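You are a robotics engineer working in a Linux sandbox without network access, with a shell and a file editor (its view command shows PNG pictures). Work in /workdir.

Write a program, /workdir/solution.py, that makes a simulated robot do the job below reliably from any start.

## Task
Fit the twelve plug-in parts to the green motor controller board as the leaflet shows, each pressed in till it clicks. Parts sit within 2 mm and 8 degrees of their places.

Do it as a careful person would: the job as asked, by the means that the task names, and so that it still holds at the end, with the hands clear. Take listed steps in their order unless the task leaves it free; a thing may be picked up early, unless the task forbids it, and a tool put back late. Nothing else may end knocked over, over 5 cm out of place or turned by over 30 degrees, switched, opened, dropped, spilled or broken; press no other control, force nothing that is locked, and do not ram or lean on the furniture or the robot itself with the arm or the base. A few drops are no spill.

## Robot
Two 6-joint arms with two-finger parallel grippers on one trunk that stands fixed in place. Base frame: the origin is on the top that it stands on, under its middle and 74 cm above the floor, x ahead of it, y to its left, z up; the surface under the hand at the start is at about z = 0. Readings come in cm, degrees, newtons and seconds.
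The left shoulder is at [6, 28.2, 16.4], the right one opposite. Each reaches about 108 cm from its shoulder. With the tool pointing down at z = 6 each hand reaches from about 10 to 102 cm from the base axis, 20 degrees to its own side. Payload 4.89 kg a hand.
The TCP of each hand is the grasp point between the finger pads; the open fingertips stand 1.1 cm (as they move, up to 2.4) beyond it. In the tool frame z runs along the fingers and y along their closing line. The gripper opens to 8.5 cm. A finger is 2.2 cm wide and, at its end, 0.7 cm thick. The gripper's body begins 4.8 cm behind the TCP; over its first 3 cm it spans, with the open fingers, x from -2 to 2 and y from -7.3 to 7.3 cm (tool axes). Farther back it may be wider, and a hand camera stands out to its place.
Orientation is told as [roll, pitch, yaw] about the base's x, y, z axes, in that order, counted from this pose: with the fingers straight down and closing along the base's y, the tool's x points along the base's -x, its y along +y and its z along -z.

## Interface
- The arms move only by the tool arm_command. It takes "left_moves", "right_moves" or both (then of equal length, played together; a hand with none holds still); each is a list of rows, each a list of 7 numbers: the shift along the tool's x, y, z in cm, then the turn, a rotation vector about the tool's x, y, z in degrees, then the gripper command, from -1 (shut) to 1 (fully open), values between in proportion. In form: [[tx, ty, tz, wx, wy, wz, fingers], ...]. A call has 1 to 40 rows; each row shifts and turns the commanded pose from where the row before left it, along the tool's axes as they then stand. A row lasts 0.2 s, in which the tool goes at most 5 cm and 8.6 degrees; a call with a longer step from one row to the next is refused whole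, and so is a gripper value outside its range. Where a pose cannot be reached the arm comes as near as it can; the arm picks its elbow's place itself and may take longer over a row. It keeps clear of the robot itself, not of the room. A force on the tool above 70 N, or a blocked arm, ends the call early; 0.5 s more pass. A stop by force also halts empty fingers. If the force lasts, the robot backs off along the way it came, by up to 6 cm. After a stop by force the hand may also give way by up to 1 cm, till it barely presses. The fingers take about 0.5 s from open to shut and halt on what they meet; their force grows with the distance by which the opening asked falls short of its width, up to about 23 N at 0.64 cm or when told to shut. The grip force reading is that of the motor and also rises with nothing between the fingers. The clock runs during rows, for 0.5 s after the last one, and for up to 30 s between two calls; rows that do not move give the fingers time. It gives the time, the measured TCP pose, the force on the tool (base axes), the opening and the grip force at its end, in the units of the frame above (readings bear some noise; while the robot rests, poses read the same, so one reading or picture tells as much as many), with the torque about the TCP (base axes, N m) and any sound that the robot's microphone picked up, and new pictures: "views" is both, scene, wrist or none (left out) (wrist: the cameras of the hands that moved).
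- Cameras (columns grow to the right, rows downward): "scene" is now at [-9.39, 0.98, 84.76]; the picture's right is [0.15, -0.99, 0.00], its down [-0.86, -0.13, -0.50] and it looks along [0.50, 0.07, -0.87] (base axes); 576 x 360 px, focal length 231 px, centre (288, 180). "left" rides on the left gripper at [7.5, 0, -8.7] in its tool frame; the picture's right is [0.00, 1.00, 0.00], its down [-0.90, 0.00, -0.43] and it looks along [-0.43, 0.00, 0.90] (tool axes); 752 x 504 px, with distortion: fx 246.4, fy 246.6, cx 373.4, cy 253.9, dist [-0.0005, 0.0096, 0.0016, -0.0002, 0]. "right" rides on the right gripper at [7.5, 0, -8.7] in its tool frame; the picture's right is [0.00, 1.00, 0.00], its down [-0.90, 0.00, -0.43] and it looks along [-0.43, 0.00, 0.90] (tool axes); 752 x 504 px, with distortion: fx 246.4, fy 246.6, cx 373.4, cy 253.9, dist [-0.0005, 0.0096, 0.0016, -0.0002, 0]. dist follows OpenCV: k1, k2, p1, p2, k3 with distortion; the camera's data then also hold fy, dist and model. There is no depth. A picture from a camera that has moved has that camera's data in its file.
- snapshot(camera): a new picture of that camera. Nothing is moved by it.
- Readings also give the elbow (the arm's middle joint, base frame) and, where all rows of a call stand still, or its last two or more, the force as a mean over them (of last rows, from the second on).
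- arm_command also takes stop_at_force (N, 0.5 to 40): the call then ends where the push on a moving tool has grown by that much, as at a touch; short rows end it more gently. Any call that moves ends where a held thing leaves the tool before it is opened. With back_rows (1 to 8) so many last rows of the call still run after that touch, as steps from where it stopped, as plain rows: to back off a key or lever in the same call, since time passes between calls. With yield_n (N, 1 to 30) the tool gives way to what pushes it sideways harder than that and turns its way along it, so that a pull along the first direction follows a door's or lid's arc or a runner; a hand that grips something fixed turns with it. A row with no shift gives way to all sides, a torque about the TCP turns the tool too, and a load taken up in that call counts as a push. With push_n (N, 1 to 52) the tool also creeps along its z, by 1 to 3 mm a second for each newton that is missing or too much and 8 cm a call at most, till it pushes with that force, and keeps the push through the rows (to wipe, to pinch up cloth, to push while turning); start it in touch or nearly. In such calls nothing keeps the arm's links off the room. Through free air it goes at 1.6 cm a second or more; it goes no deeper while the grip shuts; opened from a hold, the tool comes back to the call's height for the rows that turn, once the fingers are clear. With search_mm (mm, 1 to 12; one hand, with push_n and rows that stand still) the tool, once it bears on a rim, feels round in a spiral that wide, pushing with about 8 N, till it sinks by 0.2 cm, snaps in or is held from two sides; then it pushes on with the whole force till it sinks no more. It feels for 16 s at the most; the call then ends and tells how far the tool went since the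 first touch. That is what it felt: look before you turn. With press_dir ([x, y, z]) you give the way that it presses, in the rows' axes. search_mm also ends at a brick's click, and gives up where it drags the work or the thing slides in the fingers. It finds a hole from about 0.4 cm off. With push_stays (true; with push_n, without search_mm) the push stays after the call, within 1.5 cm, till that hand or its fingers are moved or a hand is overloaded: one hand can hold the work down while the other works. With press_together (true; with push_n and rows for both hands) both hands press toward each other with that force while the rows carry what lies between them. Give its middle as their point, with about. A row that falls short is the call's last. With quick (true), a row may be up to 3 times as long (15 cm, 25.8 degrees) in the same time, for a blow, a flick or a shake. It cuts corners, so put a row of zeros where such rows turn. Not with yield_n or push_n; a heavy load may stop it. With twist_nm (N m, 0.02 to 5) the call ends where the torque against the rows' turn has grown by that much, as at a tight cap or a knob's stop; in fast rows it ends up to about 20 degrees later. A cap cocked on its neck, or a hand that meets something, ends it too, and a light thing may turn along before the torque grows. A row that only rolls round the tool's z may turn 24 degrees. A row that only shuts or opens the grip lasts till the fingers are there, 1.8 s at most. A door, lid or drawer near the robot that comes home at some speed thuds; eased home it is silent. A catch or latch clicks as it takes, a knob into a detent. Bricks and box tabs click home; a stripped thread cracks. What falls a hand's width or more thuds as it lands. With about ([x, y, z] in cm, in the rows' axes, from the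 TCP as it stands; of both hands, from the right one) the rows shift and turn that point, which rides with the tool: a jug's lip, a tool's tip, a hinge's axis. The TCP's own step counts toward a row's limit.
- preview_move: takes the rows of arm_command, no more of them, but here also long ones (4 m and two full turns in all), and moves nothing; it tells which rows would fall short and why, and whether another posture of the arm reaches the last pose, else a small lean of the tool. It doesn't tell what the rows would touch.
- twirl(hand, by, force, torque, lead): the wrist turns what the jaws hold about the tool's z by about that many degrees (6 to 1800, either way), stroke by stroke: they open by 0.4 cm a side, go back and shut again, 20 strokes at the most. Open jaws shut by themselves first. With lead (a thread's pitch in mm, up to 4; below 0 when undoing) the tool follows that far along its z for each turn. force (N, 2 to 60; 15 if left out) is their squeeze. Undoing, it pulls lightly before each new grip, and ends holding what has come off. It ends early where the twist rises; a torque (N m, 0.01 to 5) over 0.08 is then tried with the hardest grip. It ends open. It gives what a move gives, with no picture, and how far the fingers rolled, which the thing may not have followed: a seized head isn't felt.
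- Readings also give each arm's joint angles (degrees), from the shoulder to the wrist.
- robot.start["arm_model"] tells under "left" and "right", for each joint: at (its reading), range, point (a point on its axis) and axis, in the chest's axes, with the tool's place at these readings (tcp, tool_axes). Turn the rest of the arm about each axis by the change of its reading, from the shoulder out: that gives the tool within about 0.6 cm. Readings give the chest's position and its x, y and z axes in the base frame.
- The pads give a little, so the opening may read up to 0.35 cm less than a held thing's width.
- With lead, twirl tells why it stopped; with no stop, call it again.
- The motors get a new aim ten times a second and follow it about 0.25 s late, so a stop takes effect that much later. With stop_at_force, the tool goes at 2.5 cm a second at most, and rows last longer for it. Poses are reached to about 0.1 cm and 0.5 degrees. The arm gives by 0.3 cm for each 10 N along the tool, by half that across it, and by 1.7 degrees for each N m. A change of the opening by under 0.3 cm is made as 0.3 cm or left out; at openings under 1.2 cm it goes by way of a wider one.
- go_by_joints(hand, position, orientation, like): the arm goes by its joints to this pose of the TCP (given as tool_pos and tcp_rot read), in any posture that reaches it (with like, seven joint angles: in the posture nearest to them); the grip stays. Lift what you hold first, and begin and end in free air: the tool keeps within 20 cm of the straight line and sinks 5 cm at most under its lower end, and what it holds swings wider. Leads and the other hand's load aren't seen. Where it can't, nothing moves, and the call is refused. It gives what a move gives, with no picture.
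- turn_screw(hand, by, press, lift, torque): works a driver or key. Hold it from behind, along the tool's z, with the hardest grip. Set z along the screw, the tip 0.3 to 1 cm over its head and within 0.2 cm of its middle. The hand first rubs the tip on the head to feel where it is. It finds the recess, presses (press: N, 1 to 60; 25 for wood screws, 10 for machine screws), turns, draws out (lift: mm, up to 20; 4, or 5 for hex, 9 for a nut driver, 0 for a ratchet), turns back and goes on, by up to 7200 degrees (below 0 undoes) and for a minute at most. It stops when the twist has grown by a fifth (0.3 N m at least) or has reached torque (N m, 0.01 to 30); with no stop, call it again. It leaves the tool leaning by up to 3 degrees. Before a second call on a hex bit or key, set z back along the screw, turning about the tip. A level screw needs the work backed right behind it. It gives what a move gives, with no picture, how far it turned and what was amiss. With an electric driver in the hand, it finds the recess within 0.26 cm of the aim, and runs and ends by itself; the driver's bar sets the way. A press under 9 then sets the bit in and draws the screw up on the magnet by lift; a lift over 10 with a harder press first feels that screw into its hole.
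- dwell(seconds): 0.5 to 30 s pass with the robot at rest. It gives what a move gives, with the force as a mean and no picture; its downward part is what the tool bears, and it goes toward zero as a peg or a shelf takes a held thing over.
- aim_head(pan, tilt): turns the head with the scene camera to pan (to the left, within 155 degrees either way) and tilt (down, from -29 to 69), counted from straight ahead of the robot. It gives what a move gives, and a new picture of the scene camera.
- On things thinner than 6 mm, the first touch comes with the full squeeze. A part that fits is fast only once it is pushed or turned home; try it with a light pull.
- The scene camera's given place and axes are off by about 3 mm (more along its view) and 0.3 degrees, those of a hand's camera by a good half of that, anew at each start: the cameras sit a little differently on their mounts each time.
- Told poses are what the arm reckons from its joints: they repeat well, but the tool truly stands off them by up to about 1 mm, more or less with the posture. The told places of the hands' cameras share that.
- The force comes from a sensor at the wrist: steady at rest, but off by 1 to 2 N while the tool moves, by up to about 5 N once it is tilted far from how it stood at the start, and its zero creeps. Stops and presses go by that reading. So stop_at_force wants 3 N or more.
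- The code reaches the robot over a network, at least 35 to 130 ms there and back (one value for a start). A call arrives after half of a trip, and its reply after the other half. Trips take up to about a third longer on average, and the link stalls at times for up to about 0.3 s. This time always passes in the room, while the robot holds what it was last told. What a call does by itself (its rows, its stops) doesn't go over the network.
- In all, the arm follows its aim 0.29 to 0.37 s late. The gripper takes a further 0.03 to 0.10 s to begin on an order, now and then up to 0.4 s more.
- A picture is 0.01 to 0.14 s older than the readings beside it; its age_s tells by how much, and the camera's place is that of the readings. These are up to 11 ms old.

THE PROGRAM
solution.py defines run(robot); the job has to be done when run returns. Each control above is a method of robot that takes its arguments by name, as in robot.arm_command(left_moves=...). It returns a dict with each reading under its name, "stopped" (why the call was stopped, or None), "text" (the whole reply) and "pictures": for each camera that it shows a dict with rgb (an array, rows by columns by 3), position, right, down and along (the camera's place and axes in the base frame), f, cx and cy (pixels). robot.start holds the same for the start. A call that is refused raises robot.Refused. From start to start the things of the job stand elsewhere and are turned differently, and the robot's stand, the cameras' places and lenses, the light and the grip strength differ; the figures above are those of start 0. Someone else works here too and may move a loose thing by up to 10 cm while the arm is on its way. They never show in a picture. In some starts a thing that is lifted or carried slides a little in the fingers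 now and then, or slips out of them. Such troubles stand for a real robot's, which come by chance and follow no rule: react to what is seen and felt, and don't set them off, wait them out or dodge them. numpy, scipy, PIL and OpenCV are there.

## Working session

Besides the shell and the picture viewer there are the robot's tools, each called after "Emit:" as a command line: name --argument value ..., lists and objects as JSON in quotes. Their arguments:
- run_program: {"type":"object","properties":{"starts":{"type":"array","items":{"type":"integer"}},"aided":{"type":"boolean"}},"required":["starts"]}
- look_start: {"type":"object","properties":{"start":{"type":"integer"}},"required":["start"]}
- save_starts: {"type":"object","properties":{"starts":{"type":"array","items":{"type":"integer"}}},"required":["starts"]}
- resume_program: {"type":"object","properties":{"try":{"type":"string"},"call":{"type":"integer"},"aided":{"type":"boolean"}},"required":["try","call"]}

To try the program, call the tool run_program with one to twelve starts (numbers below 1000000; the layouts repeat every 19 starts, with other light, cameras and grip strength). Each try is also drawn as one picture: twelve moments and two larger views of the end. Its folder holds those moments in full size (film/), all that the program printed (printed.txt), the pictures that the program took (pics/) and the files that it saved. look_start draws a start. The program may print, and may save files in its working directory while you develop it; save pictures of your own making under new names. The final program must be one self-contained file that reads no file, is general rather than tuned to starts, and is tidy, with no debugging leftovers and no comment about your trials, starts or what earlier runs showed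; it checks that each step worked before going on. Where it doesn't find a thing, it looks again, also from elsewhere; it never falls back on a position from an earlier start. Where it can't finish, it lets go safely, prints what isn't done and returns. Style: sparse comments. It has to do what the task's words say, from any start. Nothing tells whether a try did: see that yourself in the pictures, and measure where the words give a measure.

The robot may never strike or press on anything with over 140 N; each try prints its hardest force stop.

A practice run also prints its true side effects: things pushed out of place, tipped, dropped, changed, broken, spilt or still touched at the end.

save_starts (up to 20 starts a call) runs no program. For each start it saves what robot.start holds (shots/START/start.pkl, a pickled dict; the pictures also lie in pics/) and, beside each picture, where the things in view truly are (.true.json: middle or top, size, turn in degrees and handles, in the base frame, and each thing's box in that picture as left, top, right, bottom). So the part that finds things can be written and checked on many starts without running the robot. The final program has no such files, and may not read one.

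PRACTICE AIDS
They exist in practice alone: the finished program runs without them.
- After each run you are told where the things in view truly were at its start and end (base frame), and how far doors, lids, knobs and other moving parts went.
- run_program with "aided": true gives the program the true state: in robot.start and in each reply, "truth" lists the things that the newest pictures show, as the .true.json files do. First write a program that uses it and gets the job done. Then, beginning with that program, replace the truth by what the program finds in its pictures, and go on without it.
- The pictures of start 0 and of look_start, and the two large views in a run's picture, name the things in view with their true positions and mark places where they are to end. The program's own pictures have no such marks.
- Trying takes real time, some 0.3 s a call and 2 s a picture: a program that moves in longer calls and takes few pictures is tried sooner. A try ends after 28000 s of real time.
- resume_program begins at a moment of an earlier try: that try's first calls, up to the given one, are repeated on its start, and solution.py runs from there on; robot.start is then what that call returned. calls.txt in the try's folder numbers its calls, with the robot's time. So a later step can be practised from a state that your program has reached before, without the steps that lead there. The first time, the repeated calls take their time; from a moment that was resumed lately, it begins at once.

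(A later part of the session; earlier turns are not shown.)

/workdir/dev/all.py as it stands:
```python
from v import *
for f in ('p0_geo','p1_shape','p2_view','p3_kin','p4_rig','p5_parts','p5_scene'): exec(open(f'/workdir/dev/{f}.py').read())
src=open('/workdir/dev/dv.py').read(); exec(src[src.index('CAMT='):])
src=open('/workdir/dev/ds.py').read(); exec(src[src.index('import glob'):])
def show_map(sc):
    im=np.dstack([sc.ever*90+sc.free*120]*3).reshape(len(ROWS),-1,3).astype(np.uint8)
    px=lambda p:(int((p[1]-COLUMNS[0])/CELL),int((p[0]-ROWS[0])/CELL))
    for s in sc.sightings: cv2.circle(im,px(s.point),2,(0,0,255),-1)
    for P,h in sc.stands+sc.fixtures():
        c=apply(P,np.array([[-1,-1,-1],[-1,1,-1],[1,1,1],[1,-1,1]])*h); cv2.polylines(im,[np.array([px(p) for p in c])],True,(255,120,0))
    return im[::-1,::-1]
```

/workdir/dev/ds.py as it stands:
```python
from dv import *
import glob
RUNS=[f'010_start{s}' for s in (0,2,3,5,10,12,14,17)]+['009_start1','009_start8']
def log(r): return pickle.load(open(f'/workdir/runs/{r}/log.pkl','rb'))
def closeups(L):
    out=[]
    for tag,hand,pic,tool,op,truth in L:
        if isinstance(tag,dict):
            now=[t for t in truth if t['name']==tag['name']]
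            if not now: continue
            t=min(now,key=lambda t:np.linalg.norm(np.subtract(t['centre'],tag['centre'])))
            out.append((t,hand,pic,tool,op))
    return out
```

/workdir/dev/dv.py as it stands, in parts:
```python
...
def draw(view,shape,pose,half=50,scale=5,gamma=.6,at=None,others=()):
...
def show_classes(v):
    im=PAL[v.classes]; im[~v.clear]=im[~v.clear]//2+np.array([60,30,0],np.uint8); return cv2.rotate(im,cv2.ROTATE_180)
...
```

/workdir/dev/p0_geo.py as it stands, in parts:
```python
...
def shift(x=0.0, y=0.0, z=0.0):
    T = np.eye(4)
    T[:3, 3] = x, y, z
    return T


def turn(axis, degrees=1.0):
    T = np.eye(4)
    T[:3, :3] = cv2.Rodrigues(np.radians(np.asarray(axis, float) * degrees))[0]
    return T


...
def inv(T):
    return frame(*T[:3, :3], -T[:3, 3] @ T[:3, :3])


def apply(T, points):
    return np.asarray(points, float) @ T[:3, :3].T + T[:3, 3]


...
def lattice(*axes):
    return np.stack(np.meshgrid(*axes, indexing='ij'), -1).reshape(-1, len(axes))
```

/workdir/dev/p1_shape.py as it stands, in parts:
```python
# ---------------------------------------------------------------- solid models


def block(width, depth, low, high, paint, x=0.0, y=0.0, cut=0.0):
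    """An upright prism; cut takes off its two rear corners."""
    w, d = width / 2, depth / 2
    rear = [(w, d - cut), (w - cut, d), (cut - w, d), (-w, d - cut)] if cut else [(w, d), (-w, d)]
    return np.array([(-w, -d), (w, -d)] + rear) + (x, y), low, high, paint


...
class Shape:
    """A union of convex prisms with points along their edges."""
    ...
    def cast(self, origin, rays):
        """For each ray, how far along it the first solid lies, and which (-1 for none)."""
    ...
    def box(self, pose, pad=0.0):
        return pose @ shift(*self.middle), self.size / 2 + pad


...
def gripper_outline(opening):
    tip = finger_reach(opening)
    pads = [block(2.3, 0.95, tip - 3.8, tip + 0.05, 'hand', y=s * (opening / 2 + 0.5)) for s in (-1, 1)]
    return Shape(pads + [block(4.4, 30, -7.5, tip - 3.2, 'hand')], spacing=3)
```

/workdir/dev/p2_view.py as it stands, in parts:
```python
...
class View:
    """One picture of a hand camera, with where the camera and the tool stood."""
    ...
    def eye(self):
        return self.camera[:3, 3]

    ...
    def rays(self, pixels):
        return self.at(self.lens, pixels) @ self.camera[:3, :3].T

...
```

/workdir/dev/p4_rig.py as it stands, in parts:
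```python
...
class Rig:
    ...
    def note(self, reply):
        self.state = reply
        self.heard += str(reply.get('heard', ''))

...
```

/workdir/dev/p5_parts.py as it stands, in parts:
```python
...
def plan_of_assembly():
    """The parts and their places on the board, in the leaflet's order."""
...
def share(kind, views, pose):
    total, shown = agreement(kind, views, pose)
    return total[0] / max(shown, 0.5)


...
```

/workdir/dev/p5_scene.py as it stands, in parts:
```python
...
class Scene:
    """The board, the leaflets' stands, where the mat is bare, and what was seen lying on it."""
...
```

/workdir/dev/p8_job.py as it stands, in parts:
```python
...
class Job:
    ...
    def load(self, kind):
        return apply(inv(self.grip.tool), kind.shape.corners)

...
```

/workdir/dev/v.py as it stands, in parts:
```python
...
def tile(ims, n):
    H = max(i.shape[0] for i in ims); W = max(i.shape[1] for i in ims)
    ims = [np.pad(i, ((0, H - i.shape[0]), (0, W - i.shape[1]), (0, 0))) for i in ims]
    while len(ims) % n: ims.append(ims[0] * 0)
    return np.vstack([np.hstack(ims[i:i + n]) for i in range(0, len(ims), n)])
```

```bash
cd /workdir; cut -c1-220 runs/012_start0/printed.txt | grep -v '^\.\.\.\.' | sed 's/np.float64//g; s/the force on the tool changed by as much as was asked; the commanded//; s/stopped in row//' | head -230
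```

```text
board 10 0.42 [37.76  0.13 -0.  ] -89.79 [[0.07, -0.09, -0.31, 0.07, 0.09, -0.04], [0.0, -0.05, 0.13, -0.05, 0.19, -0.26]]
grey terminal block 152.0
  look left [20.3 18.4  1. ] up [-0.  1. -0.] margin 0.4 [(0.79)]
  look left [20.2 18.5  0.7] up [-0.  1. -0.] margin 0.6 [(0.73), (0.8)]
  look left [20.3 18.4  0.7] up [-0.  1. -0.] margin 0.8 [(0.73), (0.8), (0.71)]
  pick left tilt 45 w 1.68 to [-0.  0.  1.] share 0.22
the grey terminal block has moved
  look left [20.4 18.4  1. ] up [0. 1. 0.] margin 0.5 [(0.87)]
  look left [20.4 18.4  0.7] up [0. 1. 0.] margin 0.9 [(0.85), (0.75)]
  pick left tilt 45 w 1.68 to [-0. -0.  1.] share 0.3
the grey terminal block has moved
  look left [20.4 18.3  1. ] up [0. 1. 0.] margin 0.5 [(0.84)]
  look left [20.4 18.4  0.7] up [0. 1. 0.] margin 0.9 [(0.82), (0.76)]
  pick left tilt 45 w 1.68 to [-0. -0.  1.] share 0.56
  width 1.68 1.68
  held [0. 0. 0. 0. 0. 0.] 0.0 0.06
the left arm stopped:  1 (left hand): the held thing left the tool; the commanded pose is now the measured one
  look left [ 25.7 -28.2   1. ] up [ 0. -0. -1.] margin 0.0 [(0.7)]
  look left [ 54.5 -13.7   1. ] up [ 0.  1. -0.] margin 0.0 [(1.0)]
  look left [ 54.6 -11.    1. ] up [ 0.  1. -0.] margin 0.1 [(0.91)]
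  look left [ 43.1 -13.4   1. ] up [-0.  1.  0.] margin 0.2 [(0.57)]
  look left [ 36.3 -13.3   1. ] up [ 0.  1. -0.] margin 0.2 [(0.92)]
  look left [ 33.3 -13.3   1. ] up [ 1. -0. -0.] margin 0.0 [(0.54)]
  look left [21.2 18.9  1. ] up [-0. -1. -0.] margin 0.1 [(0.68)]
  look left [21.  19.   0.7] up [-0.  1. -0.] margin 0.3 [(0.74), (0.54)]
  look left [21.1 19.   0.7] up [0. 1. 0.] margin 0.6 [(0.64), (0.66), (0.66)]
  look left [21.  19.1  0.7] up [-0. -1.  0.] margin 0.6 [(0.61), (0.55), (0.66), (0.69)]
  look left [21.  19.1  0.7] up [-0. -1. -0.] margin 1.3 [(0.62), (0.54), (0.67), (0.69), (0.66)]
  pick left tilt 45 w 1.68 to [-0. -0.  1.] share 0.65
  width 1.68 1.68
  held [-0.06 -0.01 -0.01 -0.02  0.26 -0.  ] 0.33 0.92
   feel:  9 (left hand):  p [ 2.6 -1.4  0.2] 2.66 
  put [23.51 16.51  1.07] tilt 45 dz 0.01
  look left [24.3 16.9  1. ] up [0. 0. 1.] margin 0.1 [(0.72)]
  look left [23.8 16.7  1. ] up [ 0. -0.  1.] margin 0.3 [(0.69), (0.74)]
  look left [23.8 16.7  1.1] up [ 0. -0.  1.] margin 0.6 [(0.68), (0.75), (0.63)]
  look left [23.7 16.7  1.1] up [-0.  0.  1.] margin 0.7 [(0.59), (0.75), (0.67), (0.68)]
  pick left tilt 0 w 1.39 to None share 0.71
  width 1.4 1.39
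  held [-0.08 -0.   -0.01  0.01 -0.01  0.  ] 0.12 0.35
  held [0.05 0.02 0.01 0.03 0.05 0.04] 0.17 0.55
  seat [-0.07 -0.09  0.01 -0.04  0.03  0.06] 0.36
  held [ 0.04 -0.01  0.01  0.01 -0.07 -0.02] 0.23 0.35
  seat [-0.07 -0.08  0.   -0.02  0.03  0.08] 0.37
  ready [ 0.02 -0.02  1.  ]
   feel:  10 (left hand):   [ 0.1 -0.3  0.3] 6.2 
  in [0.07 0.03 0.49] [ 0.1 -0.3  0.3]
   feel:  7 (left hand):  p [ 0.  -2.7  0.6] 6.2 
  push [0.07 0.04 0.49] [ 0.  -2.7  0.6] 
   feel:  7 (left hand):  p [ 0.1 -3.1  0.8] 6.17 
  push [0.1  0.06 0.46] [ 0.1 -3.1  0.8] 
   feel:  7 (left hand):  p [ 1.9 -5.1 -2.1] 6.07 
  push [0.12 0.09 0.36] [ 1.9 -5.1 -2.1] 
  push [0.14 0.1  0.16] [ 3.3 -5.8  3.9] 
   feel:  6 (left hand):  p [ 1.1 -4.5  0.5] 5.87 
  push [0.14 0.1  0.16] [ 1.1 -4.5  0.5] 
   feel:  7 (left hand):  p [ 1.1 -4.1  0.9] 5.87 
  push [0.14 0.1  0.16] [ 1.1 -4.1  0.9] 
   feel:  7 (left hand):  p [ 1.4 -4.2  0.7] 5.87 
  push [0.14 0.1  0.16] [ 1.4 -4.2  0.7] 
   feel:  7 (left hand):  p [ 1.4 -4.4  0.4] 5.87 
  push [0.13 0.1  0.16] [ 1.4 -4.4  0.4] 
orange terminal block 473.9
  look left [44.1 28.7  1. ] up [0. 1. 0.] margin 0.6 [(0.95)]
  look left [44.2 28.6  0.7] up [ 0.  1. -0.] margin 0.9 [(0.87), (0.96)]
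  pick right tilt 45 w 2.44 to [0. 0. 1.] share 0.99
  width 2.44 2.44
  held [ 0.09 -0.    0.02  0.04 -0.45 -0.03] 0.46 0.99
   feel:  8 (right hand):   [ 1.4 -0.4  3. ] 2.71 
  put [21.73 13.59  1.06] tilt 45 dz 0.01
  look right [21.9 13.9  1. ] up [-0. -0.  1.] margin 0.5 [(0.9)]
  look right [21.8 13.6  1. ] up [-0. -0.  1.] margin 1.6 [(0.88), (0.8)]
  pick right tilt 0 w 1.39 to None share 0.9
  width 1.4 1.39
  held [-0.09 -0.02 -0.02  0.04  0.57 -0.07] 0.45 0.99
  held [-0.02 -0.04 -0.   -0.02  0.21 -0.09] 0.46 0.27
  seat [ 0.1  -0.02 -0.   -0.01 -0.01 -0.04] 0.37
  held [-0.    0.   -0.    0.01  0.07  0.  ] 0.49 0.29
  seat [-0.01 -0.03  0.   -0.02 -0.01 -0.06] 0.39
  ready [-0.04  0.04  1.  ]
   feel:  8 (right hand):   [-0.7 -0.2  1.4] 6.24 
  in [-0.04  0.05  0.64] [-0.7 -0.2  1.4]
   feel:  7 (right hand):   [-0.7  0.   1.5] 6.24 
  push [-0.04  0.06  0.64] [-0.7  0.   1.5] 
   feel:  7 (right hand):   [-0.8  0.   1.7] 6.24 
  push [-0.04  0.06  0.64] [-0.8  0.   1.7] 
   feel:  7 (right hand):   [-0.7  0.1  1.3] 6.24 
  push [-0.04  0.06  0.64] [-0.7  0.1  1.3] 
   feel:  7 (right hand):   [-0.8  0.   1.5] 6.24 
  push [-0.04  0.07  0.64] [-0.8  0.   1.5] 
   feel:  7 (right hand):   [-0.6  0.2  1.6] 6.24 
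  push [-0.04  0.07  0.64] [-0.6  0.2  1.6] 
   feel:  7 (right hand):   [-0.7  0.   1.2] 6.24 
  push [-0.04  0.07  0.64] [-0.7  0.   1.2] 
   feel:  7 (right hand):   [-0.8 -0.1  1.3] 6.24 
  push [-0.04  0.07  0.64] [-0.8 -0.1  1.3] 
   feel:  7 (right hand):   [-0.6 -0.1  1.5] 6.24 
  push [-0.04  0.08  0.64] [-0.6 -0.1  1.5] 
green terminal block 609.3
  look right [51.   3.6  1. ] up [0. 1. 0.] margin 1.0 [(1.0)]
  look right [50.8  3.6  0.7] up [-0.  1. -0.] margin 3.3 [(0.97), (0.93)]
  pick right tilt 0 w 2.09 to [-0.  1.  0.] share 0.95
  width 2.12 2.09
  held [-0.08 -0.09 -0.01 -0.04  0.86 -0.36] 0.46 0.99
   feel:  9 (right hand):   [-0.1 -0.2  1.4] 2.65 
  put [50.84 -1.53  0.73] tilt 1 dz 0.03
  look right [50.7 -1.6  1. ] up [-0.  1.  0.] margin 1.1 [(1.0)]
  look right [50.9 -1.6  0.7] up [0. 1. 0.] margin 1.5 [(1.0), (0.91)]
  pick right tilt 0 w 2.09 to [0. 1. 0.] share 0.99
  width 2.12 2.09
  held [ 0.02 -0.07  0.    0.02  0.11 -0.29] 0.48 0.99
   feel:  9 (right hand):   [ 0.  -0.1  1.4] 2.67 
  put [50.89 -1.56  0.73] tilt 0 dz 0.03
  look right [50.8 -1.7  1. ] up [ 0.  1. -0.] margin 1.0 [(1.0)]
  look right [51.  -1.6  0.7] up [ 0.  1. -0.] margin 1.2 [(0.97), (0.87)]
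  pick right tilt 0 w 2.09 to [0. 1. 0.] share 0.98
  width 2.12 2.09
  held [-0.02 -0.   -0.   -0.05 -0.21  0.07] 0.25 0.93
   feel:  9 (right hand):   [-0.4 -0.6  1.4] 2.63 
  put [51.01 -1.6   0.7 ] tilt 0 dz 0.0
  look right [50.9 -1.7  1. ] up [0. 1. 0.] margin 1.0 [(1.0)]
  look right [51.  -1.7  0.7] up [-0.  1. -0.] margin 1.3 [(0.97), (0.89)]
  pick right tilt 0 w 2.09 to [-0.  1.  0.] share 0.96
  width 2.12 2.09
  held [ 0.02  0.    0.    0.03  0.43 -0.05] 0.27 0.9
   feel:  9 (right hand):   [ 0.6 -0.9  0.9] 2.68 
  put [51.05 -1.63  0.7 ] tilt 0 dz -0.0
  look right [50.9 -1.8  1. ] up [ 0.  1. -0.] margin 1.1 [(1.0)]
  look right [51.1 -1.8  0.7] up [ 0.  1. -0.] margin 1.2 [(0.99), (0.88)]
  pick right tilt 0 w 2.09 to [0. 1. 0.] share 1.0
  width 2.12 2.09
  held [ 0.05 -0.1   0.    0.04  0.16 -0.46] 0.4 0.99
   feel:  9 (right hand):   [ 0.  -0.4  1.4] 2.63 
  put [51.06 -1.69  0.69] tilt 0 dz -0.01
yellow fuse 818.0
  look right [ 36.  -30.4   1. ] up [0. 1. 0.] margin 0.7 [(0.96)]
  look right [ 36.  -30.5   0.6] up [-0.  1. -0.] margin 1.3 [(0.97), (0.94)]
  pick right tilt 45 w 1.51 to [-0.  0.  1.] share 0.94
  width 1.52 1.51
  held [ 0.04 -0.    0.01 -0.   -0.24  0.01] 0.37 0.91
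  put [ 36.04 -30.54   1.04] tilt 45 dz -0.06
  look right [ 36.2 -30.8   1. ] up [ 0. -0.  1.] margin 1.2 [(0.93)]
  look right [ 36.  -30.7   1.1] up [-0. -0.  1.] margin 1.6 [(0.87), (0.75)]
  pick right tilt 0 w 1.29 to None share 0.78
  width 1.32 1.29
  held [ 0.12  0.01  0.02  0.02 -0.05  0.02] 0.23 0.49
  held [-0.01  0.02 -0.    0.04 -0.05  0.04] 0.34 0.66
  seat [-0.01 -0.07  0.01 -0.02 -0.02 -0.01] 0.49
  held [ 0.01  0.01 -0.    0.03  0.02  0.02] 0.36 0.66
  seat [-0.01 -0.07  0.01 -0.02 -0.02 -0.01] 0.49
  ready [-0.02  0.02  0.99]
   feel:  14 (right hand):  [-0.3 -0.2  1.7] 5.73 
  in [-0.03  0.11  0.11] [-0.3 -0.2  1.7]
   feel:  7 (right hand):   [ 0.3 -0.4  1.9] 5.73 
  push [-0.04  0.11  0.11] [ 0.3 -0.4  1.9] 
   feel:  7 (right hand):   [ 0.  -0.1  1.8] 5.73 
  push [-0.04  0.11  0.11] [ 0.  -0.1  1.8] 
   feel:  7 (right hand):   [ 0.2 -0.2  2. ] 5.73 
  push [-0.04  0.11  0.11] [ 0.2 -0.2  2. ] 
   feel:  7 (right hand):   [ 0.3 -0.7  1.9] 5.73 
  push [-0.04  0.11  0.11] [ 0.3 -0.7  1.9] 
   feel:  7 (right hand):   [ 0.1 -0.4  1.6] 5.73 
  push [-0.04  0.11  0.11] [ 0.1 -0.4  1.6] 
   feel:  7 (right hand):   [ 0.  -0.6  1.7] 5.73 
  push [-0.04  0.11  0.11] [ 0.  -0.6  1.7] 
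   feel:  7 (right hand):   [ 0.6 -0.8  2.1] 5.72 
  push [-0.04  0.11  0.1 ] [ 0.6 -0.8  2.1] 
   feel:  7 (right hand):   [ 0.3 -0.4  1.5] 5.73 
  push [-0.04  0.11  0.11] [ 0.3 -0.4  1.5] 
pink fuse 930.9
  look right [26.2 30.6  1. ] up [0. 1. 0.] margin 1.0 [(0.89)]
  look right [26.3 30.4  0.6] up [-0.  1.  0.] margin 1.4 [(0.86), (0.88)]
  pick right tilt 0 w 2.19 to [-0.  1.  0.] share 0.94
  width 2.2 2.19
  held [-0.    0.01 -0.    0.08  0.82 -0.11] 0.3 0.88
   feel:  9 (right hand):   [-0.8  0.3  1.7] 2.62 
  put [23.89 15.48  0.65] tilt 1 dz 0.0
  look right [23.9 15.4  1. ] up [ 0.  1. -0.] margin 0.3 [(0.96)]
  look right [24.  15.5  0.6] up [0. 1. 0.] margin 1.3 [(0.95), (0.9)]
  pick right tilt 45 w 1.51 to [-0. -0.  1.] share 0.87
  width 1.52 1.51
  held [-0.02 -0.01  0.    0.02 -0.11 -0.04] 0.47 0.98
  put [23.93 15.54  1.01] tilt 45 dz -0.08
  look right [24.  15.7  1. ] up [0. 0. 1.] margin 0.7 [(0.77)]
  look right [24.  15.4  1.1] up [0. 0. 1.] margin 0.9 [(0.74), (0.69)]
  pick right tilt 0 w 1.29 to None share 0.71
  width 1.32 1.29
  held [-0.1  -0.05 -0.01  0.05 -0.36 -0.09] 0.41 0.87
the right arm stopped:  12 (right hand): the held thing left the tool; the commanded pose is now the measured one
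  look right [24.5 -6.2  1. ] up [-0.  0.  1.] margin 0.1 [(0.1)]
no pink fuse was found
no pink fuse was found
processor module 1295.0
  look right [ 46.8 -34.    1. ] up [-0. -0.  1.] margin 8.0 [(0.82)]
  look right [ 47.  -34.1   0.8] up [ 0. -0.  1.] margin 14.7 [(0.8), (0.79)]
  pick right tilt 0 w 1.8 to None share 0.73
  width 1.8 1.8
  held [ 0.01 -0.03  0.02 -0.03 -0.8  -0.3 ] 0.54 0.63
  held [-0.03 -0.06  0.02 -0.04  0.18 -0.31] 0.46 0.65
  seat [ 0.1   0.07 -0.01  0.02 -0.02  0.02] 0.45
  held [-0.02 -0.03  0.02  0.07 -0.05  0.07] 0.52 0.7
  seat [0.06 0.06 0.01 0.03 0.02 0.01] 0.44
  ready [-0.05 -0.04  1.01]
   feel:  8 (right hand):   [ 0.6 -0.9  2. ] 6.54 
  in [-0.05 -0.04  0.69] [ 0.6 -0.9  2. ]
   feel:  6 (right hand):   [ 0.4 -0.7  2.1] 6.54 
  push [-0.06 -0.03  0.69] [ 0.4 -0.7  2.1] 
   feel:  6 (right hand):   [ 0.8 -0.5  2.1] 6.54 
  push [-0.06 -0.02  0.69] [ 0.8 -0.5  2.1] 
   feel:  6 (right hand):   [ 0.7 -0.8  2.3] 6.54 
  push [-0.07 -0.02  0.69] [ 0.7 -0.8  2.3] 
   feel:  6 (right hand):   [ 0.5 -0.8  2.2] 6.54 
  push [-0.07 -0.01  0.69] [ 0.5 -0.8  2.2] 
   feel:  6 (right hand):   [ 0.5 -0.7  2.1] 6.54 
  push [-0.07 -0.    0.69] [ 0.5 -0.7  2.1] 
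   feel:  6 (right hand):   [ 0.4 -0.9  2.2] 6.54 
  push [-0.08 -0.    0.69] [ 0.4 -0.9  2.2] 
   feel:  6 (right hand):   [ 0.6 -0.8  2.1] 6.54 
  push [-0.08  0.01  0.69] [ 0.6 -0.8  2.1] 
   feel:  6 (right hand):   [ 0.4 -0.6  2.2] 6.54 
  push [-0.08  0.01  0.69] [ 0.4 -0.6  2.2] 
motor driver 1362.6
  look right [23.4 35.4  1. ] up [-0.  0.  1.] margin 1.2 [(0.94)]
  look right [23.5 35.3  1.1] up [ 0. -0.  1.] margin 1.9 [(0.9), (0.83)]
  pick right tilt 0 w 1.6 to None share 0.81
  width 1.6 1.6
  held [-0.   -0.08  0.   -0.02 -0.51 -0.16] 0.57 0.76
  held [-0.04 -0.08 -0.   -0.03  0.34 -0.16] 0.52 0.82
  seat [-0.08  0.12 -0.01  0.01  0.02  0.01] 0.4
  held [0.04 0.   0.01 0.   0.05 0.02] 0.54 0.83
```

View /workdir/runs/012_start0/film.png

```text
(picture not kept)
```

```bash
cd /workdir; cut -c1-220 runs/012_start0/printed.txt | grep -v '^\.\.\.\.' | sed 's/np.float64//g; s/the force on the tool changed by as much as was asked; the commanded//; s/stopped in row//' | tail -n +231 | grep -v -e '  push' -e 'feel:  [67] '; head -5 runs/012_start0/calls.txt | cut -c1-300; grep -n -i -e left.the -e thud -e click runs/012_start0/calls.txt | cut -c1-400
```

```text
  seat [-0.02  0.01 -0.08  0.05  0.04  0.33] 0.29
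  ready [ 0.06 -0.01  0.96]
   feel:  8 (right hand):   [ 0.  -0.7  0.7] 6.41 
  in [0.03 0.01 0.72] [ 0.  -0.7  0.7]
motor driver 1435.0
  look right [ 20.2 -22.5   1. ] up [0. 0. 1.] margin 1.1 [(0.92)]
  look right [ 20.1 -22.5   1.1] up [0. 0. 1.] margin 2.4 [(0.89), (0.93)]
  pick left tilt 0 w 1.6 to None share 0.7
  width 1.6 1.6
  held [-0.03 -0.03 -0.    0.03 -0.01 -0.12] 0.46 0.66
  held [ 0.12  0.02  0.01 -0.01 -0.33  0.07] 0.48 0.88
  seat [ 0.1   0.06  0.02  0.01 -0.02  0.06] 0.42
  held [ 0.   -0.   -0.   -0.02 -0.07  0.02] 0.49 0.92
  seat [ 0.09  0.04  0.02 -0.   -0.05  0.  ] 0.38
  ready [0.01 0.01 1.01]
   feel:  15 (left hand):   [-0.7 -0.1  0.7] 5.91 
  in [0.06 0.03 0.12] [-0.7 -0.1  0.7]
relay 1518.3
  look left [48.5 20.1  1. ] up [-0.  1.  0.] margin 3.2 [(0.87)]
  look left [48.3 19.9  1.1] up [-0.  1. -0.] margin 7.5 [(0.83), (0.93)]
  pick left tilt 45 w 2.8 to [-0.  0.  1.] share 0.97
  width 2.8 2.8
  held [-0.03  0.02  0.01  0.05 -0.82  0.01] 0.72 0.91
   feel:  8 (left hand):  p [ 2.2 -1.5  0.8] 3.59 
  put [48.21 24.93  1.86] tilt 44 dz 0.2
  look left [49.1 24.9  1. ] up [0. 0. 1.] margin 1.7 [(0.88)]
  look left [48.2 24.9  1.7] up [-0.  0.  1.] margin 6.2 [(0.86), (0.65)]
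  pick left tilt 0 w 2.11 to None share 0.69
  width 2.08 2.11
  held [-0.07  0.03 -0.    0.04 -0.13  0.04] 0.5 0.86
  held [ 0.05  0.03  0.    0.15 -0.23  0.03] 0.5 0.01
  seat [ 0.04 -0.07  0.02  0.01  0.02 -0.04] 0.56
  held [ 0.01  0.03 -0.    0.11 -0.04  0.04] 0.54 0.04
  seat [ 0.03 -0.08  0.03  0.01 -0.   -0.08] 0.56
  ready [0.02 0.02 0.96]
   feel:  14 (left hand):   [-0.5 -0.2  1.4] 6.34 
  in [0.04 0.01 0.13] [-0.5 -0.2  1.4]
relay 1625.5
  look left [24.4 -5.6  1. ] up [0. 1. 0.] margin 2.3 [(0.71)]
  look left [24.3 -5.9  1.1] up [-0.  1.  0.] margin 3.8 [(0.67), (0.77)]
  pick left tilt 35 w 2.8 to [ 0. -0.  1.] share 0.69
  width 2.8 2.8
  held [-0.03  0.02 -0.    0.08  0.89 -0.08] 0.77 0.68
   feel:  9 (left hand):  p [ 2.4 -1.8  0.6] 3.18 
  put [21.77 -6.14  1.72] tilt 56 dz -0.15
  look left [22.8 -5.1  1. ] up [0. 0. 1.] margin 1.9 [(0.49)]
  look left [21.8 -6.1  1.7] up [0. 0. 1.] margin 4.6 [(0.46), (0.59)]
  pick left tilt 0 w 2.11 to None share 0.81
  width 2.12 2.11
  held [-0.06 -0.05 -0.   -0.08 -0.34 -0.18] 0.61 0.96
  held [-0.03 -0.03 -0.01 -0.06  0.02 -0.1 ] 0.49 0.95
  seat [ 0.09 -0.1   0.02 -0.03  0.03  0.06] 0.34
  held [-0.02 -0.03 -0.   -0.05 -0.13 -0.11] 0.46 0.77
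  seat [ 0.08 -0.1   0.03 -0.05  0.03  0.06] 0.31
  ready [-0.    0.04  0.96]
   feel:  11 (left hand):   [-0.3 -1.2  1. ] 6.64 
  in [0.07 0.02 0.44] [-0.3 -1.2  1. ]
   feel:  8 (left hand):  p [-0.1 -1.  -0.2] 6.56 
display module 1736.2
  look left [35.5 25.   1. ] up [0. 0. 1.] margin 1.1 [(0.68)]
  look left [35.8 24.8  0.8] up [0. 0. 1.] margin 1.8 [(0.65), (0.55)]
  pick left tilt 0 w 2.46 to None share 0.64
  width 2.52 2.46
  held [-0.05 -0.08  0.01 -0.21 -0.21 -0.58] 0.47 0.69
  held [ 0.03 -0.03  0.   -0.02  0.29 -0.25] 0.32 0.57
  seat [-0.03 -0.03 -0.03 -0.02 -0.01 -0.01] 0.33
  held [-0.02 -0.02 -0.01 -0.01  0.94 -0.06] 0.34 0.54
  seat [-0.02 -0.02 -0.01 -0.03 -0.   -0.01] 0.31
  ready [0.02 0.04 0.95]
   feel:  10 (left hand):   [-0.2  0.1 -0.4] 6.21 
  in [0.04 0.1  0.54] [-0.2  0.1 -0.4]
   feel:  8 (left hand):  p [-0.4  0.2  2.5] 5.88 
   feel:  8 (left hand):  p [-0.1  0.1  2.4] 5.87 
   feel:  8 (left hand):  p [-0.8  0.2  1.9] 5.87 
   feel:  8 (left hand):  p [-0.6  0.6  2.8] 5.88 
knob 1803.6
  look left [ 25.5 -28.2   1. ] up [-0.9  0.4 -0. ] margin 0.0 [(-0.99)]
  look left [ 33.7 -27.9   1. ] up [ 0. -0.  1.] margin 4.2 [(0.86)]
  look right [ 33.7 -27.9   0.9] up [0. 0. 1.] margin 9.6 [(0.86), (0.88)]
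  pick right tilt 0 w 2.2 to None share 0.83
  width 2.2 2.2
  held [ 0.02 -0.06  0.    0.08  0.09  0.  ] 0.39 0.96
  held [ 0.01  0.01 -0.   -0.02  0.17  0.  ] 0.36 0.84
  seat [ 0.09  0.12  0.06 -0.04 -0.05 -0.03] 0.37
  held [-0.02 -0.   -0.   -0.    0.03 -0.  ] 0.39 0.89
  seat [ 0.1   0.12  0.06 -0.04 -0.07  0.01] 0.41
  ready [0.02 0.05 1.82]
   feel:  15 (right hand):  [-0.7 -0.9  0.1] 6.72 
  in [-0.01  0.    0.86] [-0.7 -0.9  0.1]
   feel:  5 (right hand):   [-0.4 -0.8  2.3] 5.89 
1 1.5 s arm_command
2 1.6 s preview_move
3 5.9 s arm_command
4 7.1 s arm_command
5 7.2 s preview_move
```

```bash
cd /workdir; python - <<'E'
L=[l.split() for l in open('runs/012_start0/calls.txt')]
i=0
while i<len(L):
    j=i
    while j<len(L) and L[j][3]=='arm_command': j+=1
    if j-i>=9: print(L[i][:2],j-i,L[i-1])
    i=j+1
import pickle
K=pickle.load(open('runs/012_start0/kept.pkl','rb'))
print(len(K)); print(K[5][7][:3])
E
```

```text
['276', '454.6'] 11 ['275', '452.0', 's', 'dwell']
['360', '590.8'] 11 ['359', '588.6', 's', 'dwell']
['597', '912.4'] 11 ['596', '909.0', 's', 'dwell']
['926', '1345.8'] 11 ['925', '1343.6', 's', 'dwell']
['975', '1416.5'] 11 ['974', '1414.3', 's', 'dwell']
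['1022', '1500.2'] 11 ['1021', '1496.6', 's', 'dwell']
['1098', '1606.9'] 11 ['1097', '1603.4', 's', 'dwell']
['1176', '1717.1'] 11 ['1175', '1714.3', 's', 'dwell']
['1221', '1783.5'] 11 ['1220', '1780.9', 's', 'dwell']
['1281', '1878.8'] 11 ['1280', '1875.2', 's', 'dwell']
44
[{'name': 'green terminal block', 'centre': [50.9, 3.6, 0.7], 'size': [3.2, 1.4, 2.1], 'yaw': 44.0, 'tilt': 90, 'foot_top_z': [0.0, 1.4]}, {'name': 'orange terminal block', 'centre': [44.2, 28.7, 4.9], 'size': [2.4, 1.4, 2.1], 'yaw': -98.0, 'tilt': 90, 'foot_top_z': [4.2, 5.6]}, {'name': 'pink fuse', 'centre': [26.3, 30.6, 0.7], 'size': [1.5, 1.3, 2.2], 'yaw': -111.0, 'tilt': 90, 'foot_top_z': [0.0, 1.3]}]
```

```bash
cd /workdir; cat > dev/x1.py <<'E'
def run(robot):
    s = robot.start
    hand = 'left' if s['left_tool_pos'][2] < s['right_tool_pos'][2] else 'right'
    def show(r):
        print(r['time_s'], r[hand+'_tool_pos'], r[hand+'_tcp_rot'], r[hand+'_wrist_force'], r[hand+'_moment'], r[hand+'_width'], r.get('heard'), r['stopped'])
    show(s)
    r = robot.arm_command(**{hand+'_moves': [[0,0,0,0,0,0,-1]]*3}, push_n=32, search_mm=2)
    show(r); print(r['text'][:900].split('time_s')[0])
    r = robot.dwell(seconds=0.5); show(r)
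E
cp dev/x1.py solution.py
```

```text
(no output)
```

Emit:
resume_program --try "012_start0" --call 360

```text
start 0: the program ran to its end; ended at 596 s after 2 calls; force stops 0; side effects: mc terminal orange is still touched; picture: runs/013_start0/film.png
truly, at the start (base frame, cm): green terminal block middle [50.9, 3.6, 0.7], turned 44.0 degrees; orange terminal block middle [44.2, 28.6, 0.7], turned -98.0 degrees; pink fuse middle [26.3, 30.6, 0.7], turned -111.0 degrees; yellow fuse middle [36.0, -30.4, 0.7], turned 143.0 degrees; white relay middle [48.3, 19.9, 1.1], turned -148.0 degrees; white relay middle [24.3, -6.0, 1.1], turned 97.0 degrees; purple motor driver middle [20.2, -22.4, 1.1], turned 134.0 degrees; purple motor driver middle [23.4, 35.5, 1.1], turned 108.0 degrees; blue processor module middle [47.0, -33.9, 0.8], turned 17.0 degrees; red display module middle [35.8, 24.9, 0.9], turned 78.0 degrees; black knob middle [25.7, -28.1, 0.9], turned 109.0 degrees; leaflet middle [64.5, 3.2, 13.3], turned -91.0 degrees
truly, at the end (base frame, cm): green terminal block middle [50.9, 3.6, 0.7], turned 44.0 degrees; orange terminal block middle [43.4, 3.0, 3.5], turned -90.0 degrees; grey terminal block middle [43.4, -1.0, 3.6], turned -89.0 degrees; pink fuse middle [26.3, 30.6, 0.7], turned -111.0 degrees; white relay middle [48.3, 19.9, 1.1], turned -148.0 degrees; white relay middle [24.3, -6.0, 1.1], turned 97.0 degrees; purple motor driver middle [20.2, -22.4, 1.1], turned 134.0 degrees; purple motor driver middle [23.4, 35.5, 1.1], turned 108.0 degrees; blue processor module middle [47.0, -33.9, 0.8], turned 17.0 degrees; red display module middle [35.8, 24.9, 0.9], turned 78.0 degrees; black knob middle [25.7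, -28.1, 0.9], turned 109.0 degrees; leaflet middle [64.5, 3.2, 13.3], turned -91.0 degrees
590.8 [43.38, 3.37, 6.21] [0.4, -1.0, -89.7] [-0.7, -0.2, 1.4] [0.02, -0.09, -0.01] 1.4 None stopped in row 8 (right hand): the force on the tool changed by as much as was asked; the commanded pose now lies on the row's line, as far along as the tool got
595.2 [43.4, 3.04, 5.56] [0.3, -0.8, -89.7] [-1.5, 0.0, 2.4] [0.01, -0.12, 0.0] 1.4 snap stopped in row 3 (right hand): it sank and bears again, or is held from two sides; the commanded pose is now the measured one

596.3 [43.39, 3.04, 5.56] [0.3, -0.8, -89.7] [-1.0, -0.1, 0.9] [0.01, -0.12, 0.0] 1.4 None None
```

```bash
cd /workdir/dev; cat v.py; cat > k.py <<'E'
from all import *
import sys
KINDS={k.name:k for k,_,_ in plan_of_assembly()}
def kept(run):
    out=[]
    for tag,name,pic,tool,op,mount,pose,truth in pickle.load(open(f'/workdir/runs/{run}/kept.pkl','rb')):
        out.append((tag,KINDS[name],View(pic,tool,op,mount),pose,truth))
    return out
def label(im,t):
    im=im.copy(); cv2.putText(im,t,(4,16),0,.5,(255,255,255),1,cv2.LINE_AA); return im
E
python - <<'E'
from k import *
K=kept('012_start0')
ims=[label(draw(v,k.shape,P,half=45,scale=3.5),f'{i} {tag} {k.name}') for i,(tag,k,v,P,t) in enumerate(K)]
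print(ims[0].shape)
cv2.imwrite('/workdir/pics/a.png',np.vstack([np.hstack(ims[i:i+4]) for i in (0,4,8)][:2]+[np.hstack(ims[14:18])]))
E
```

```text
import pickle, cv2, numpy as np
def load(run, name='log.pkl'):
    import glob
    return pickle.load(open(glob.glob(f'/workdir/runs/{run:03d}_*')[0] + '/' + name, 'rb'))
def proj(p, X):
    X = np.atleast_2d(X) - p['position']
    z = X @ p['along']; x = X @ p['right'] / z; y = X @ p['down'] / z
    if 'dist' in p:
        k1, k2, p1, p2, k3 = p['dist']; r = x * x + y * y; s = 1 + r * (k1 + r * (k2 + r * k3))
        x, y = x * s + 2 * p1 * x * y + p2 * (r + 2 * x * x), y * s + p1 * (r + 2 * y * y) + 2 * p2 * x * y
    return np.c_[p['cx'] + p['f'] * x, p['cy'] + p.get('fy', p['f']) * y]
def crop(p, X, half, scale, gamma=0.7, rot=True):
    u = proj(p, X)[0]
    c = cv2.getRectSubPix(np.ascontiguousarray(p['rgb'][:, :, ::-1]), (2 * half, 2 * half), (round(u[0]) + .5, round(u[1]) + .5))
    c = cv2.resize(c, None, fx=scale, fy=scale, interpolation=cv2.INTER_CUBIC)
    c = (255 * (c / 255.) ** gamma).astype(np.uint8)
    return cv2.rotate(c, cv2.ROTATE_180) if rot else c
def tile(ims, n):
    H = max(i.shape[0] for i in ims); W = max(i.shape[1] for i in ims)
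    ims = [np.pad(i, ((0, H - i.shape[0]), (0, W - i.shape[1]), (0, 0))) for i in ims]
    while len(ims) % n: ims.append(ims[0] * 0)
    return np.vstack([np.hstack(ims[i:i + n]) for i in range(0, len(ims), n)])
(318, 318, 3)
```

View /workdir/pics/a.png

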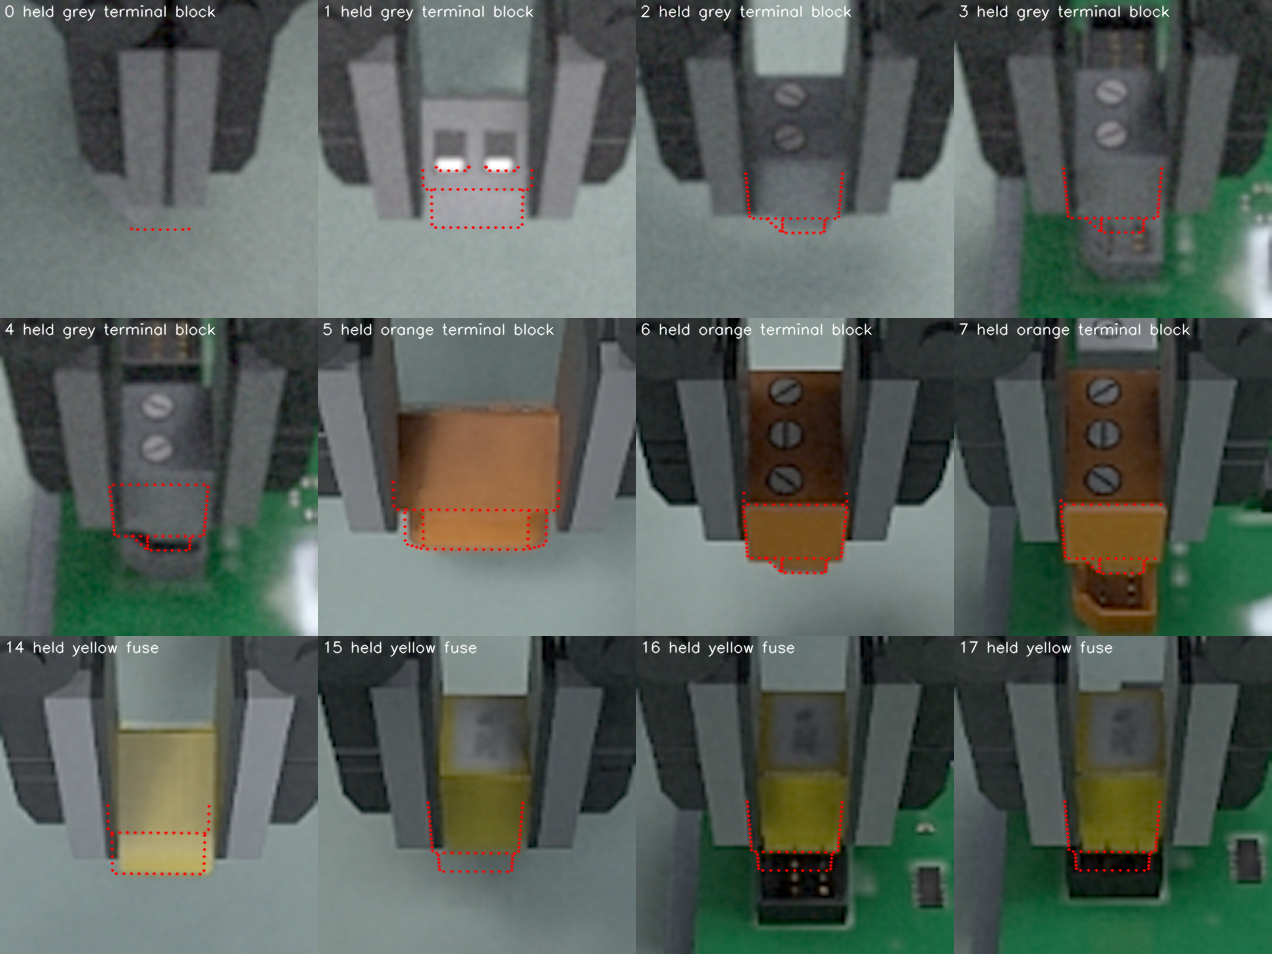

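```bash
cd /workdir/dev; python - <<'E'
import re
s=open('p1_shape.py').read()
old=s[s.index("    pads = [block(2.3"):s.index("\n# ------------------------------------------------------------",s.index("    pads = [block(2.3")) if "\n# -----" in s[s.index("    pads = [block(2.3"):] else len(s)]
new='''    return Shape([block(4.4, 30, -7.5, tip - 5.5, 'hand')] + [solid for side in (-1, 1) for solid in (
        block(2.25, 0.75, tip - 3.8, tip + 0.05, 'hand', y=side * (opening / 2 + 0.43)),
        block(1.6, 1.2, tip - 3.8, tip - 0.4, 'hand', y=side * (opening / 2 + 1.0)),
        block(4.4, 14, -7.5, tip - 3.2, 'hand', y=side * (opening / 2 + 7.0)))], spacing=3)
'''
s=s.replace(old,new); open('p1_shape.py','w').write(s)
E
python - <<'E'
from k import *
K=kept('012_start0')
def occ(v):
    px=lattice(np.arange(0,504),np.arange(0,752))[:,::-1]
    L=inv(v.tool); r=v.rays(px)@L[:3,:3].T
    m=(v.gripper.cast(apply(L,v.eye),r)[1]>=0).reshape(504,752)
    im=(255*(np.clip(v.rgb[:,:,::-1],0,255)/255.)**.6).astype(np.uint8)
    e=cv2.morphologyEx(m.astype(np.uint8),cv2.MORPH_GRADIENT,np.ones((2,2)))>0
    im[e]=(0,0,255); return cv2.resize(cv2.rotate(im[250:,200:550],cv2.ROTATE_180),None,fx=1.8,fy=1.8)
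ims=[occ(K[i][2]) for i in (0,6,5)]
L=log(RUNS[0]); t,h,pic,tool,op=closeups(L)[0]; ims.append(occ(View(pic,tool,op,np.eye(4))))
cv2.imwrite('/workdir/pics/a.png',tile(ims,2))
E
```

```text
(no output)
```

View /workdir/pics/a.png

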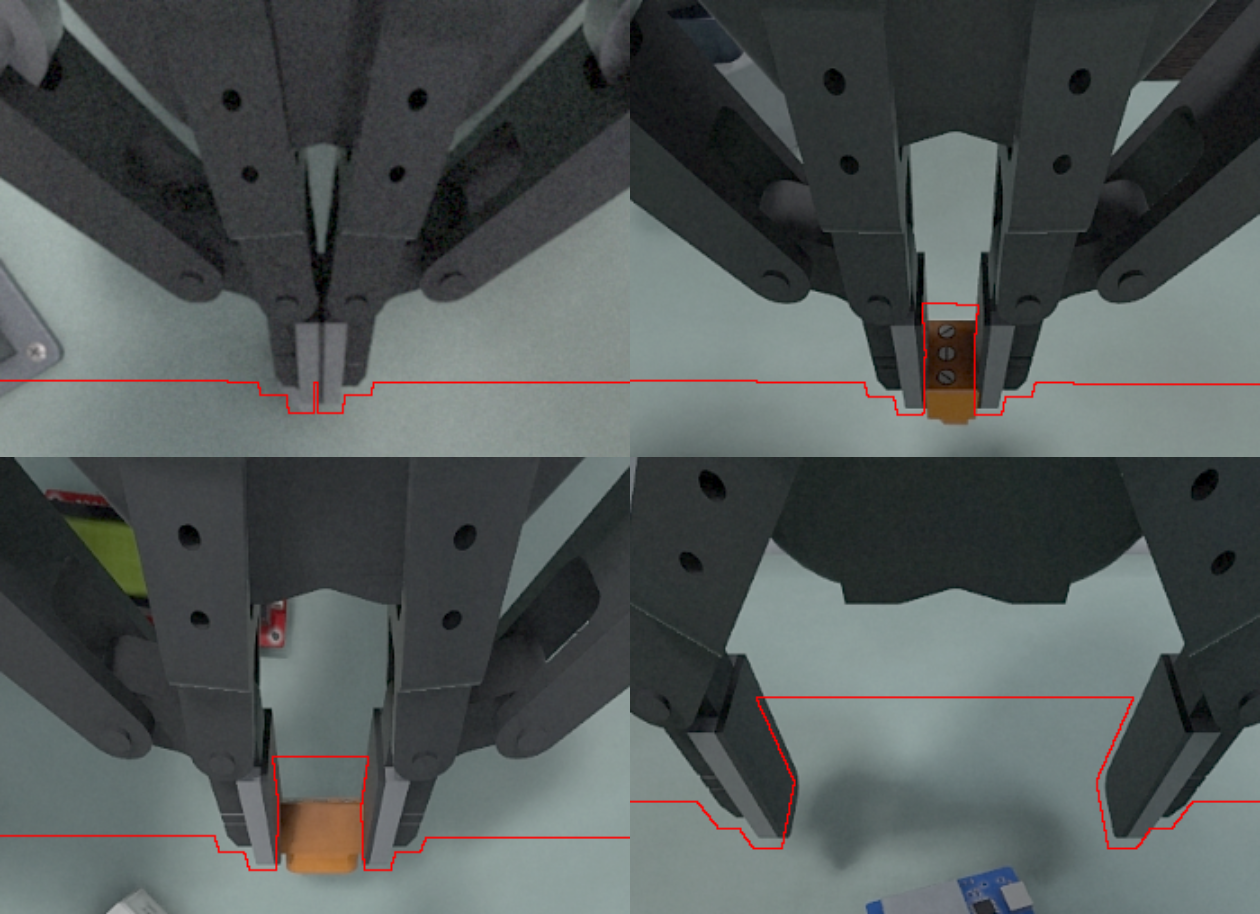

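```bash
cd /workdir/dev; python - <<'E'
s=open('p1_shape.py').read()
s=s.replace("block(4.4, 30, -7.5, tip - 5.5, 'hand')","block(4.4, 30, -7.5, -5.0, 'hand')")
s=s.replace("block(4.4, 14, -7.5, tip - 3.2, 'hand', y=side * (opening / 2 + 7.0))","block(4.4, 14, -7.5, tip - 4.5, 'hand', y=side * (opening / 2 + 7.0))")
s=s.replace("block(1.6, 1.2, tip - 3.8, tip - 0.4, 'hand', y=side * (opening / 2 + 1.0))","block(1.6, 1.2, tip - 4.5, tip - 0.4, 'hand', y=side * (opening / 2 + 1.0))")
open('p1_shape.py','w').write(s)
E
python - <<'E'
from k import *
K=kept('012_start0')
def occ(v):
    px=lattice(np.arange(0,504),np.arange(0,752))[:,::-1]
    L=inv(v.tool); r=v.rays(px)@L[:3,:3].T
    m=(v.gripper.cast(apply(L,v.eye),r)[1]>=0).reshape(504,752)
    im=(255*(np.clip(v.rgb[:,:,::-1],0,255)/255.)**.6).astype(np.uint8)
    e=cv2.morphologyEx(m.astype(np.uint8),cv2.MORPH_GRADIENT,np.ones((2,2)))>0
    im[e]=(0,0,255); return cv2.resize(cv2.rotate(im[250:,200:550],cv2.ROTATE_180),(424,318))
ims=[occ(K[i][2]) for i in (6,5)]
L=log(RUNS[0]); t,h,pic,tool,op=closeups(L)[0]; ims.append(occ(View(pic,tool,op,np.eye(4))))
top=np.hstack(ims)
print([(i,k[1].name[:6]) for i,k in enumerate(K)])
ims=[label(draw(v,k.shape,P,half=45,scale=3.5),f'{i} {tag} {k.name}') for i,(tag,k,v,P,t) in enumerate(K)]
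cv2.imwrite('/workdir/pics/a.png',np.vstack([top,tile([ims[i] for i in (1,4,8,9,14,17,20,23)],4)]))
E
```

```text
[(0, 'grey t'), (1, 'grey t'), (2, 'grey t'), (3, 'grey t'), (4, 'grey t'), (5, 'orange'), (6, 'orange'), (7, 'orange'), (8, 'orange'), (9, 'green '), (10, 'green '), (11, 'green '), (12, 'green '), (13, 'green '), (14, 'yellow'), (15, 'yellow'), (16, 'yellow'), (17, 'yellow'), (18, 'pink f'), (19, 'pink f'), (20, 'pink f'), (21, 'proces'), (22, 'proces'), (23, 'proces'), (24, 'motor '), (25, 'motor '), (26, 'motor '), (27, 'motor '), (28, 'motor '), (29, 'motor '), (30, 'relay'), (31, 'relay'), (32, 'relay'), (33, 'relay'), (34, 'relay'), (35, 'relay'), (36, 'relay'), (37, 'relay'), (38, 'displa'), (39, 'displa'), (40, 'displa'), (41, 'knob'), (42, 'knob'), (43, 'knob')]
```

View /workdir/pics/a.png

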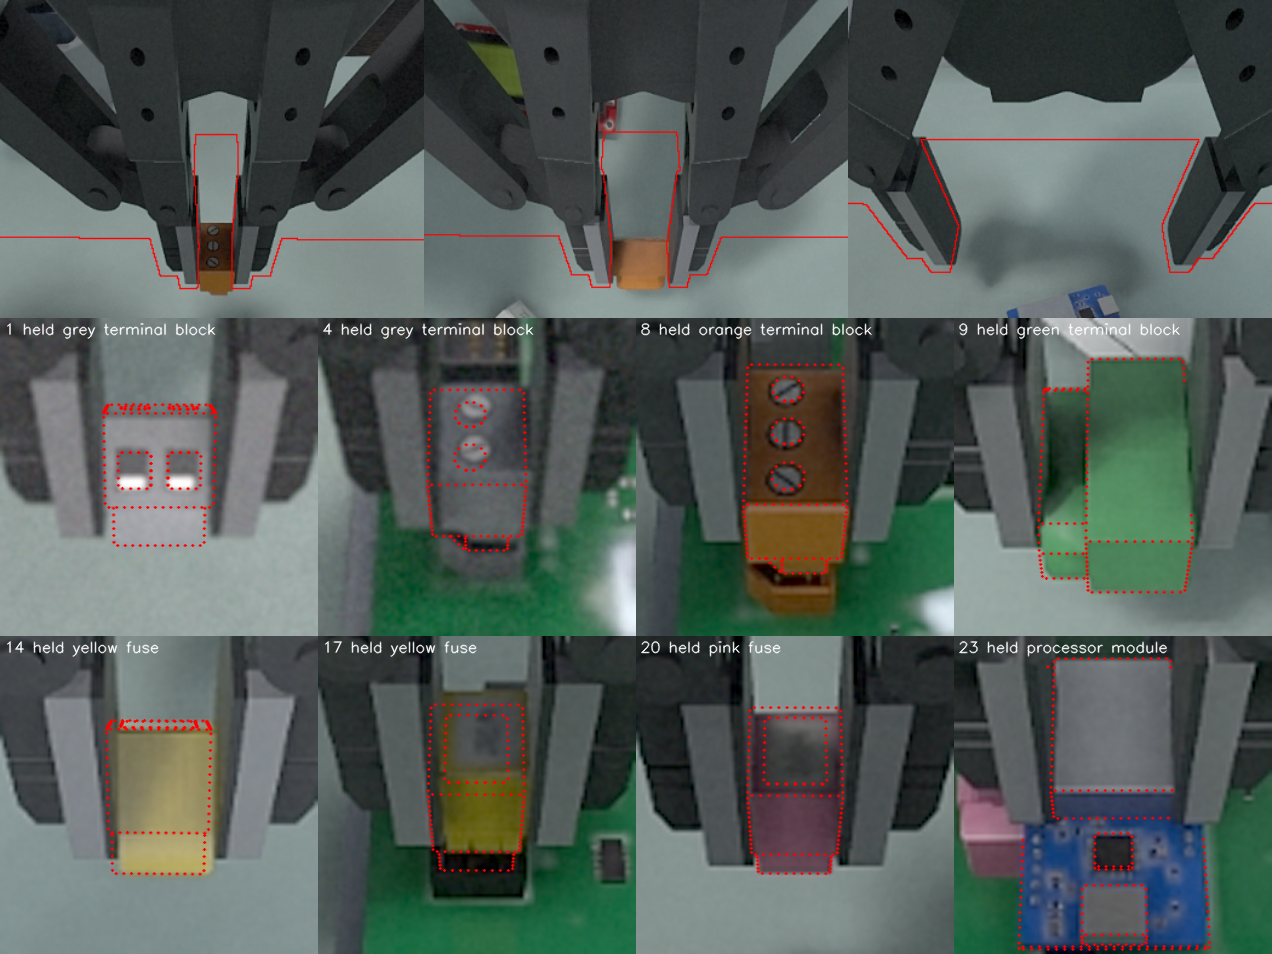

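```bash
cd /workdir/dev; python - <<'E'
from k import *
K=kept('012_start0')
sc=Scene(); sc.board=shift(37.76,0.13)@turn(Z,-89.8); sc.stands_seen=False
ims=[]
for i in (4,8,32,23):
    tag,k,v,P,t=K[i]; sc.note(v,[k.shape.box(P,.4)]); print(share(k,[v],P))
    ims+= [show(v)[60:380,150:600],show_classes(v)[60:380,150:600]]
cv2.imwrite('/workdir/pics/a.png',cv2.resize(np.vstack([np.hstack(ims[0::2]),np.hstack(ims[1::2])]),None,fx=.8,fy=.8,interpolation=cv2.INTER_AREA))
E
```

```text
0.393135593220339
0.5738755391250769
0.43742331288343556
0.7153846153846153
```

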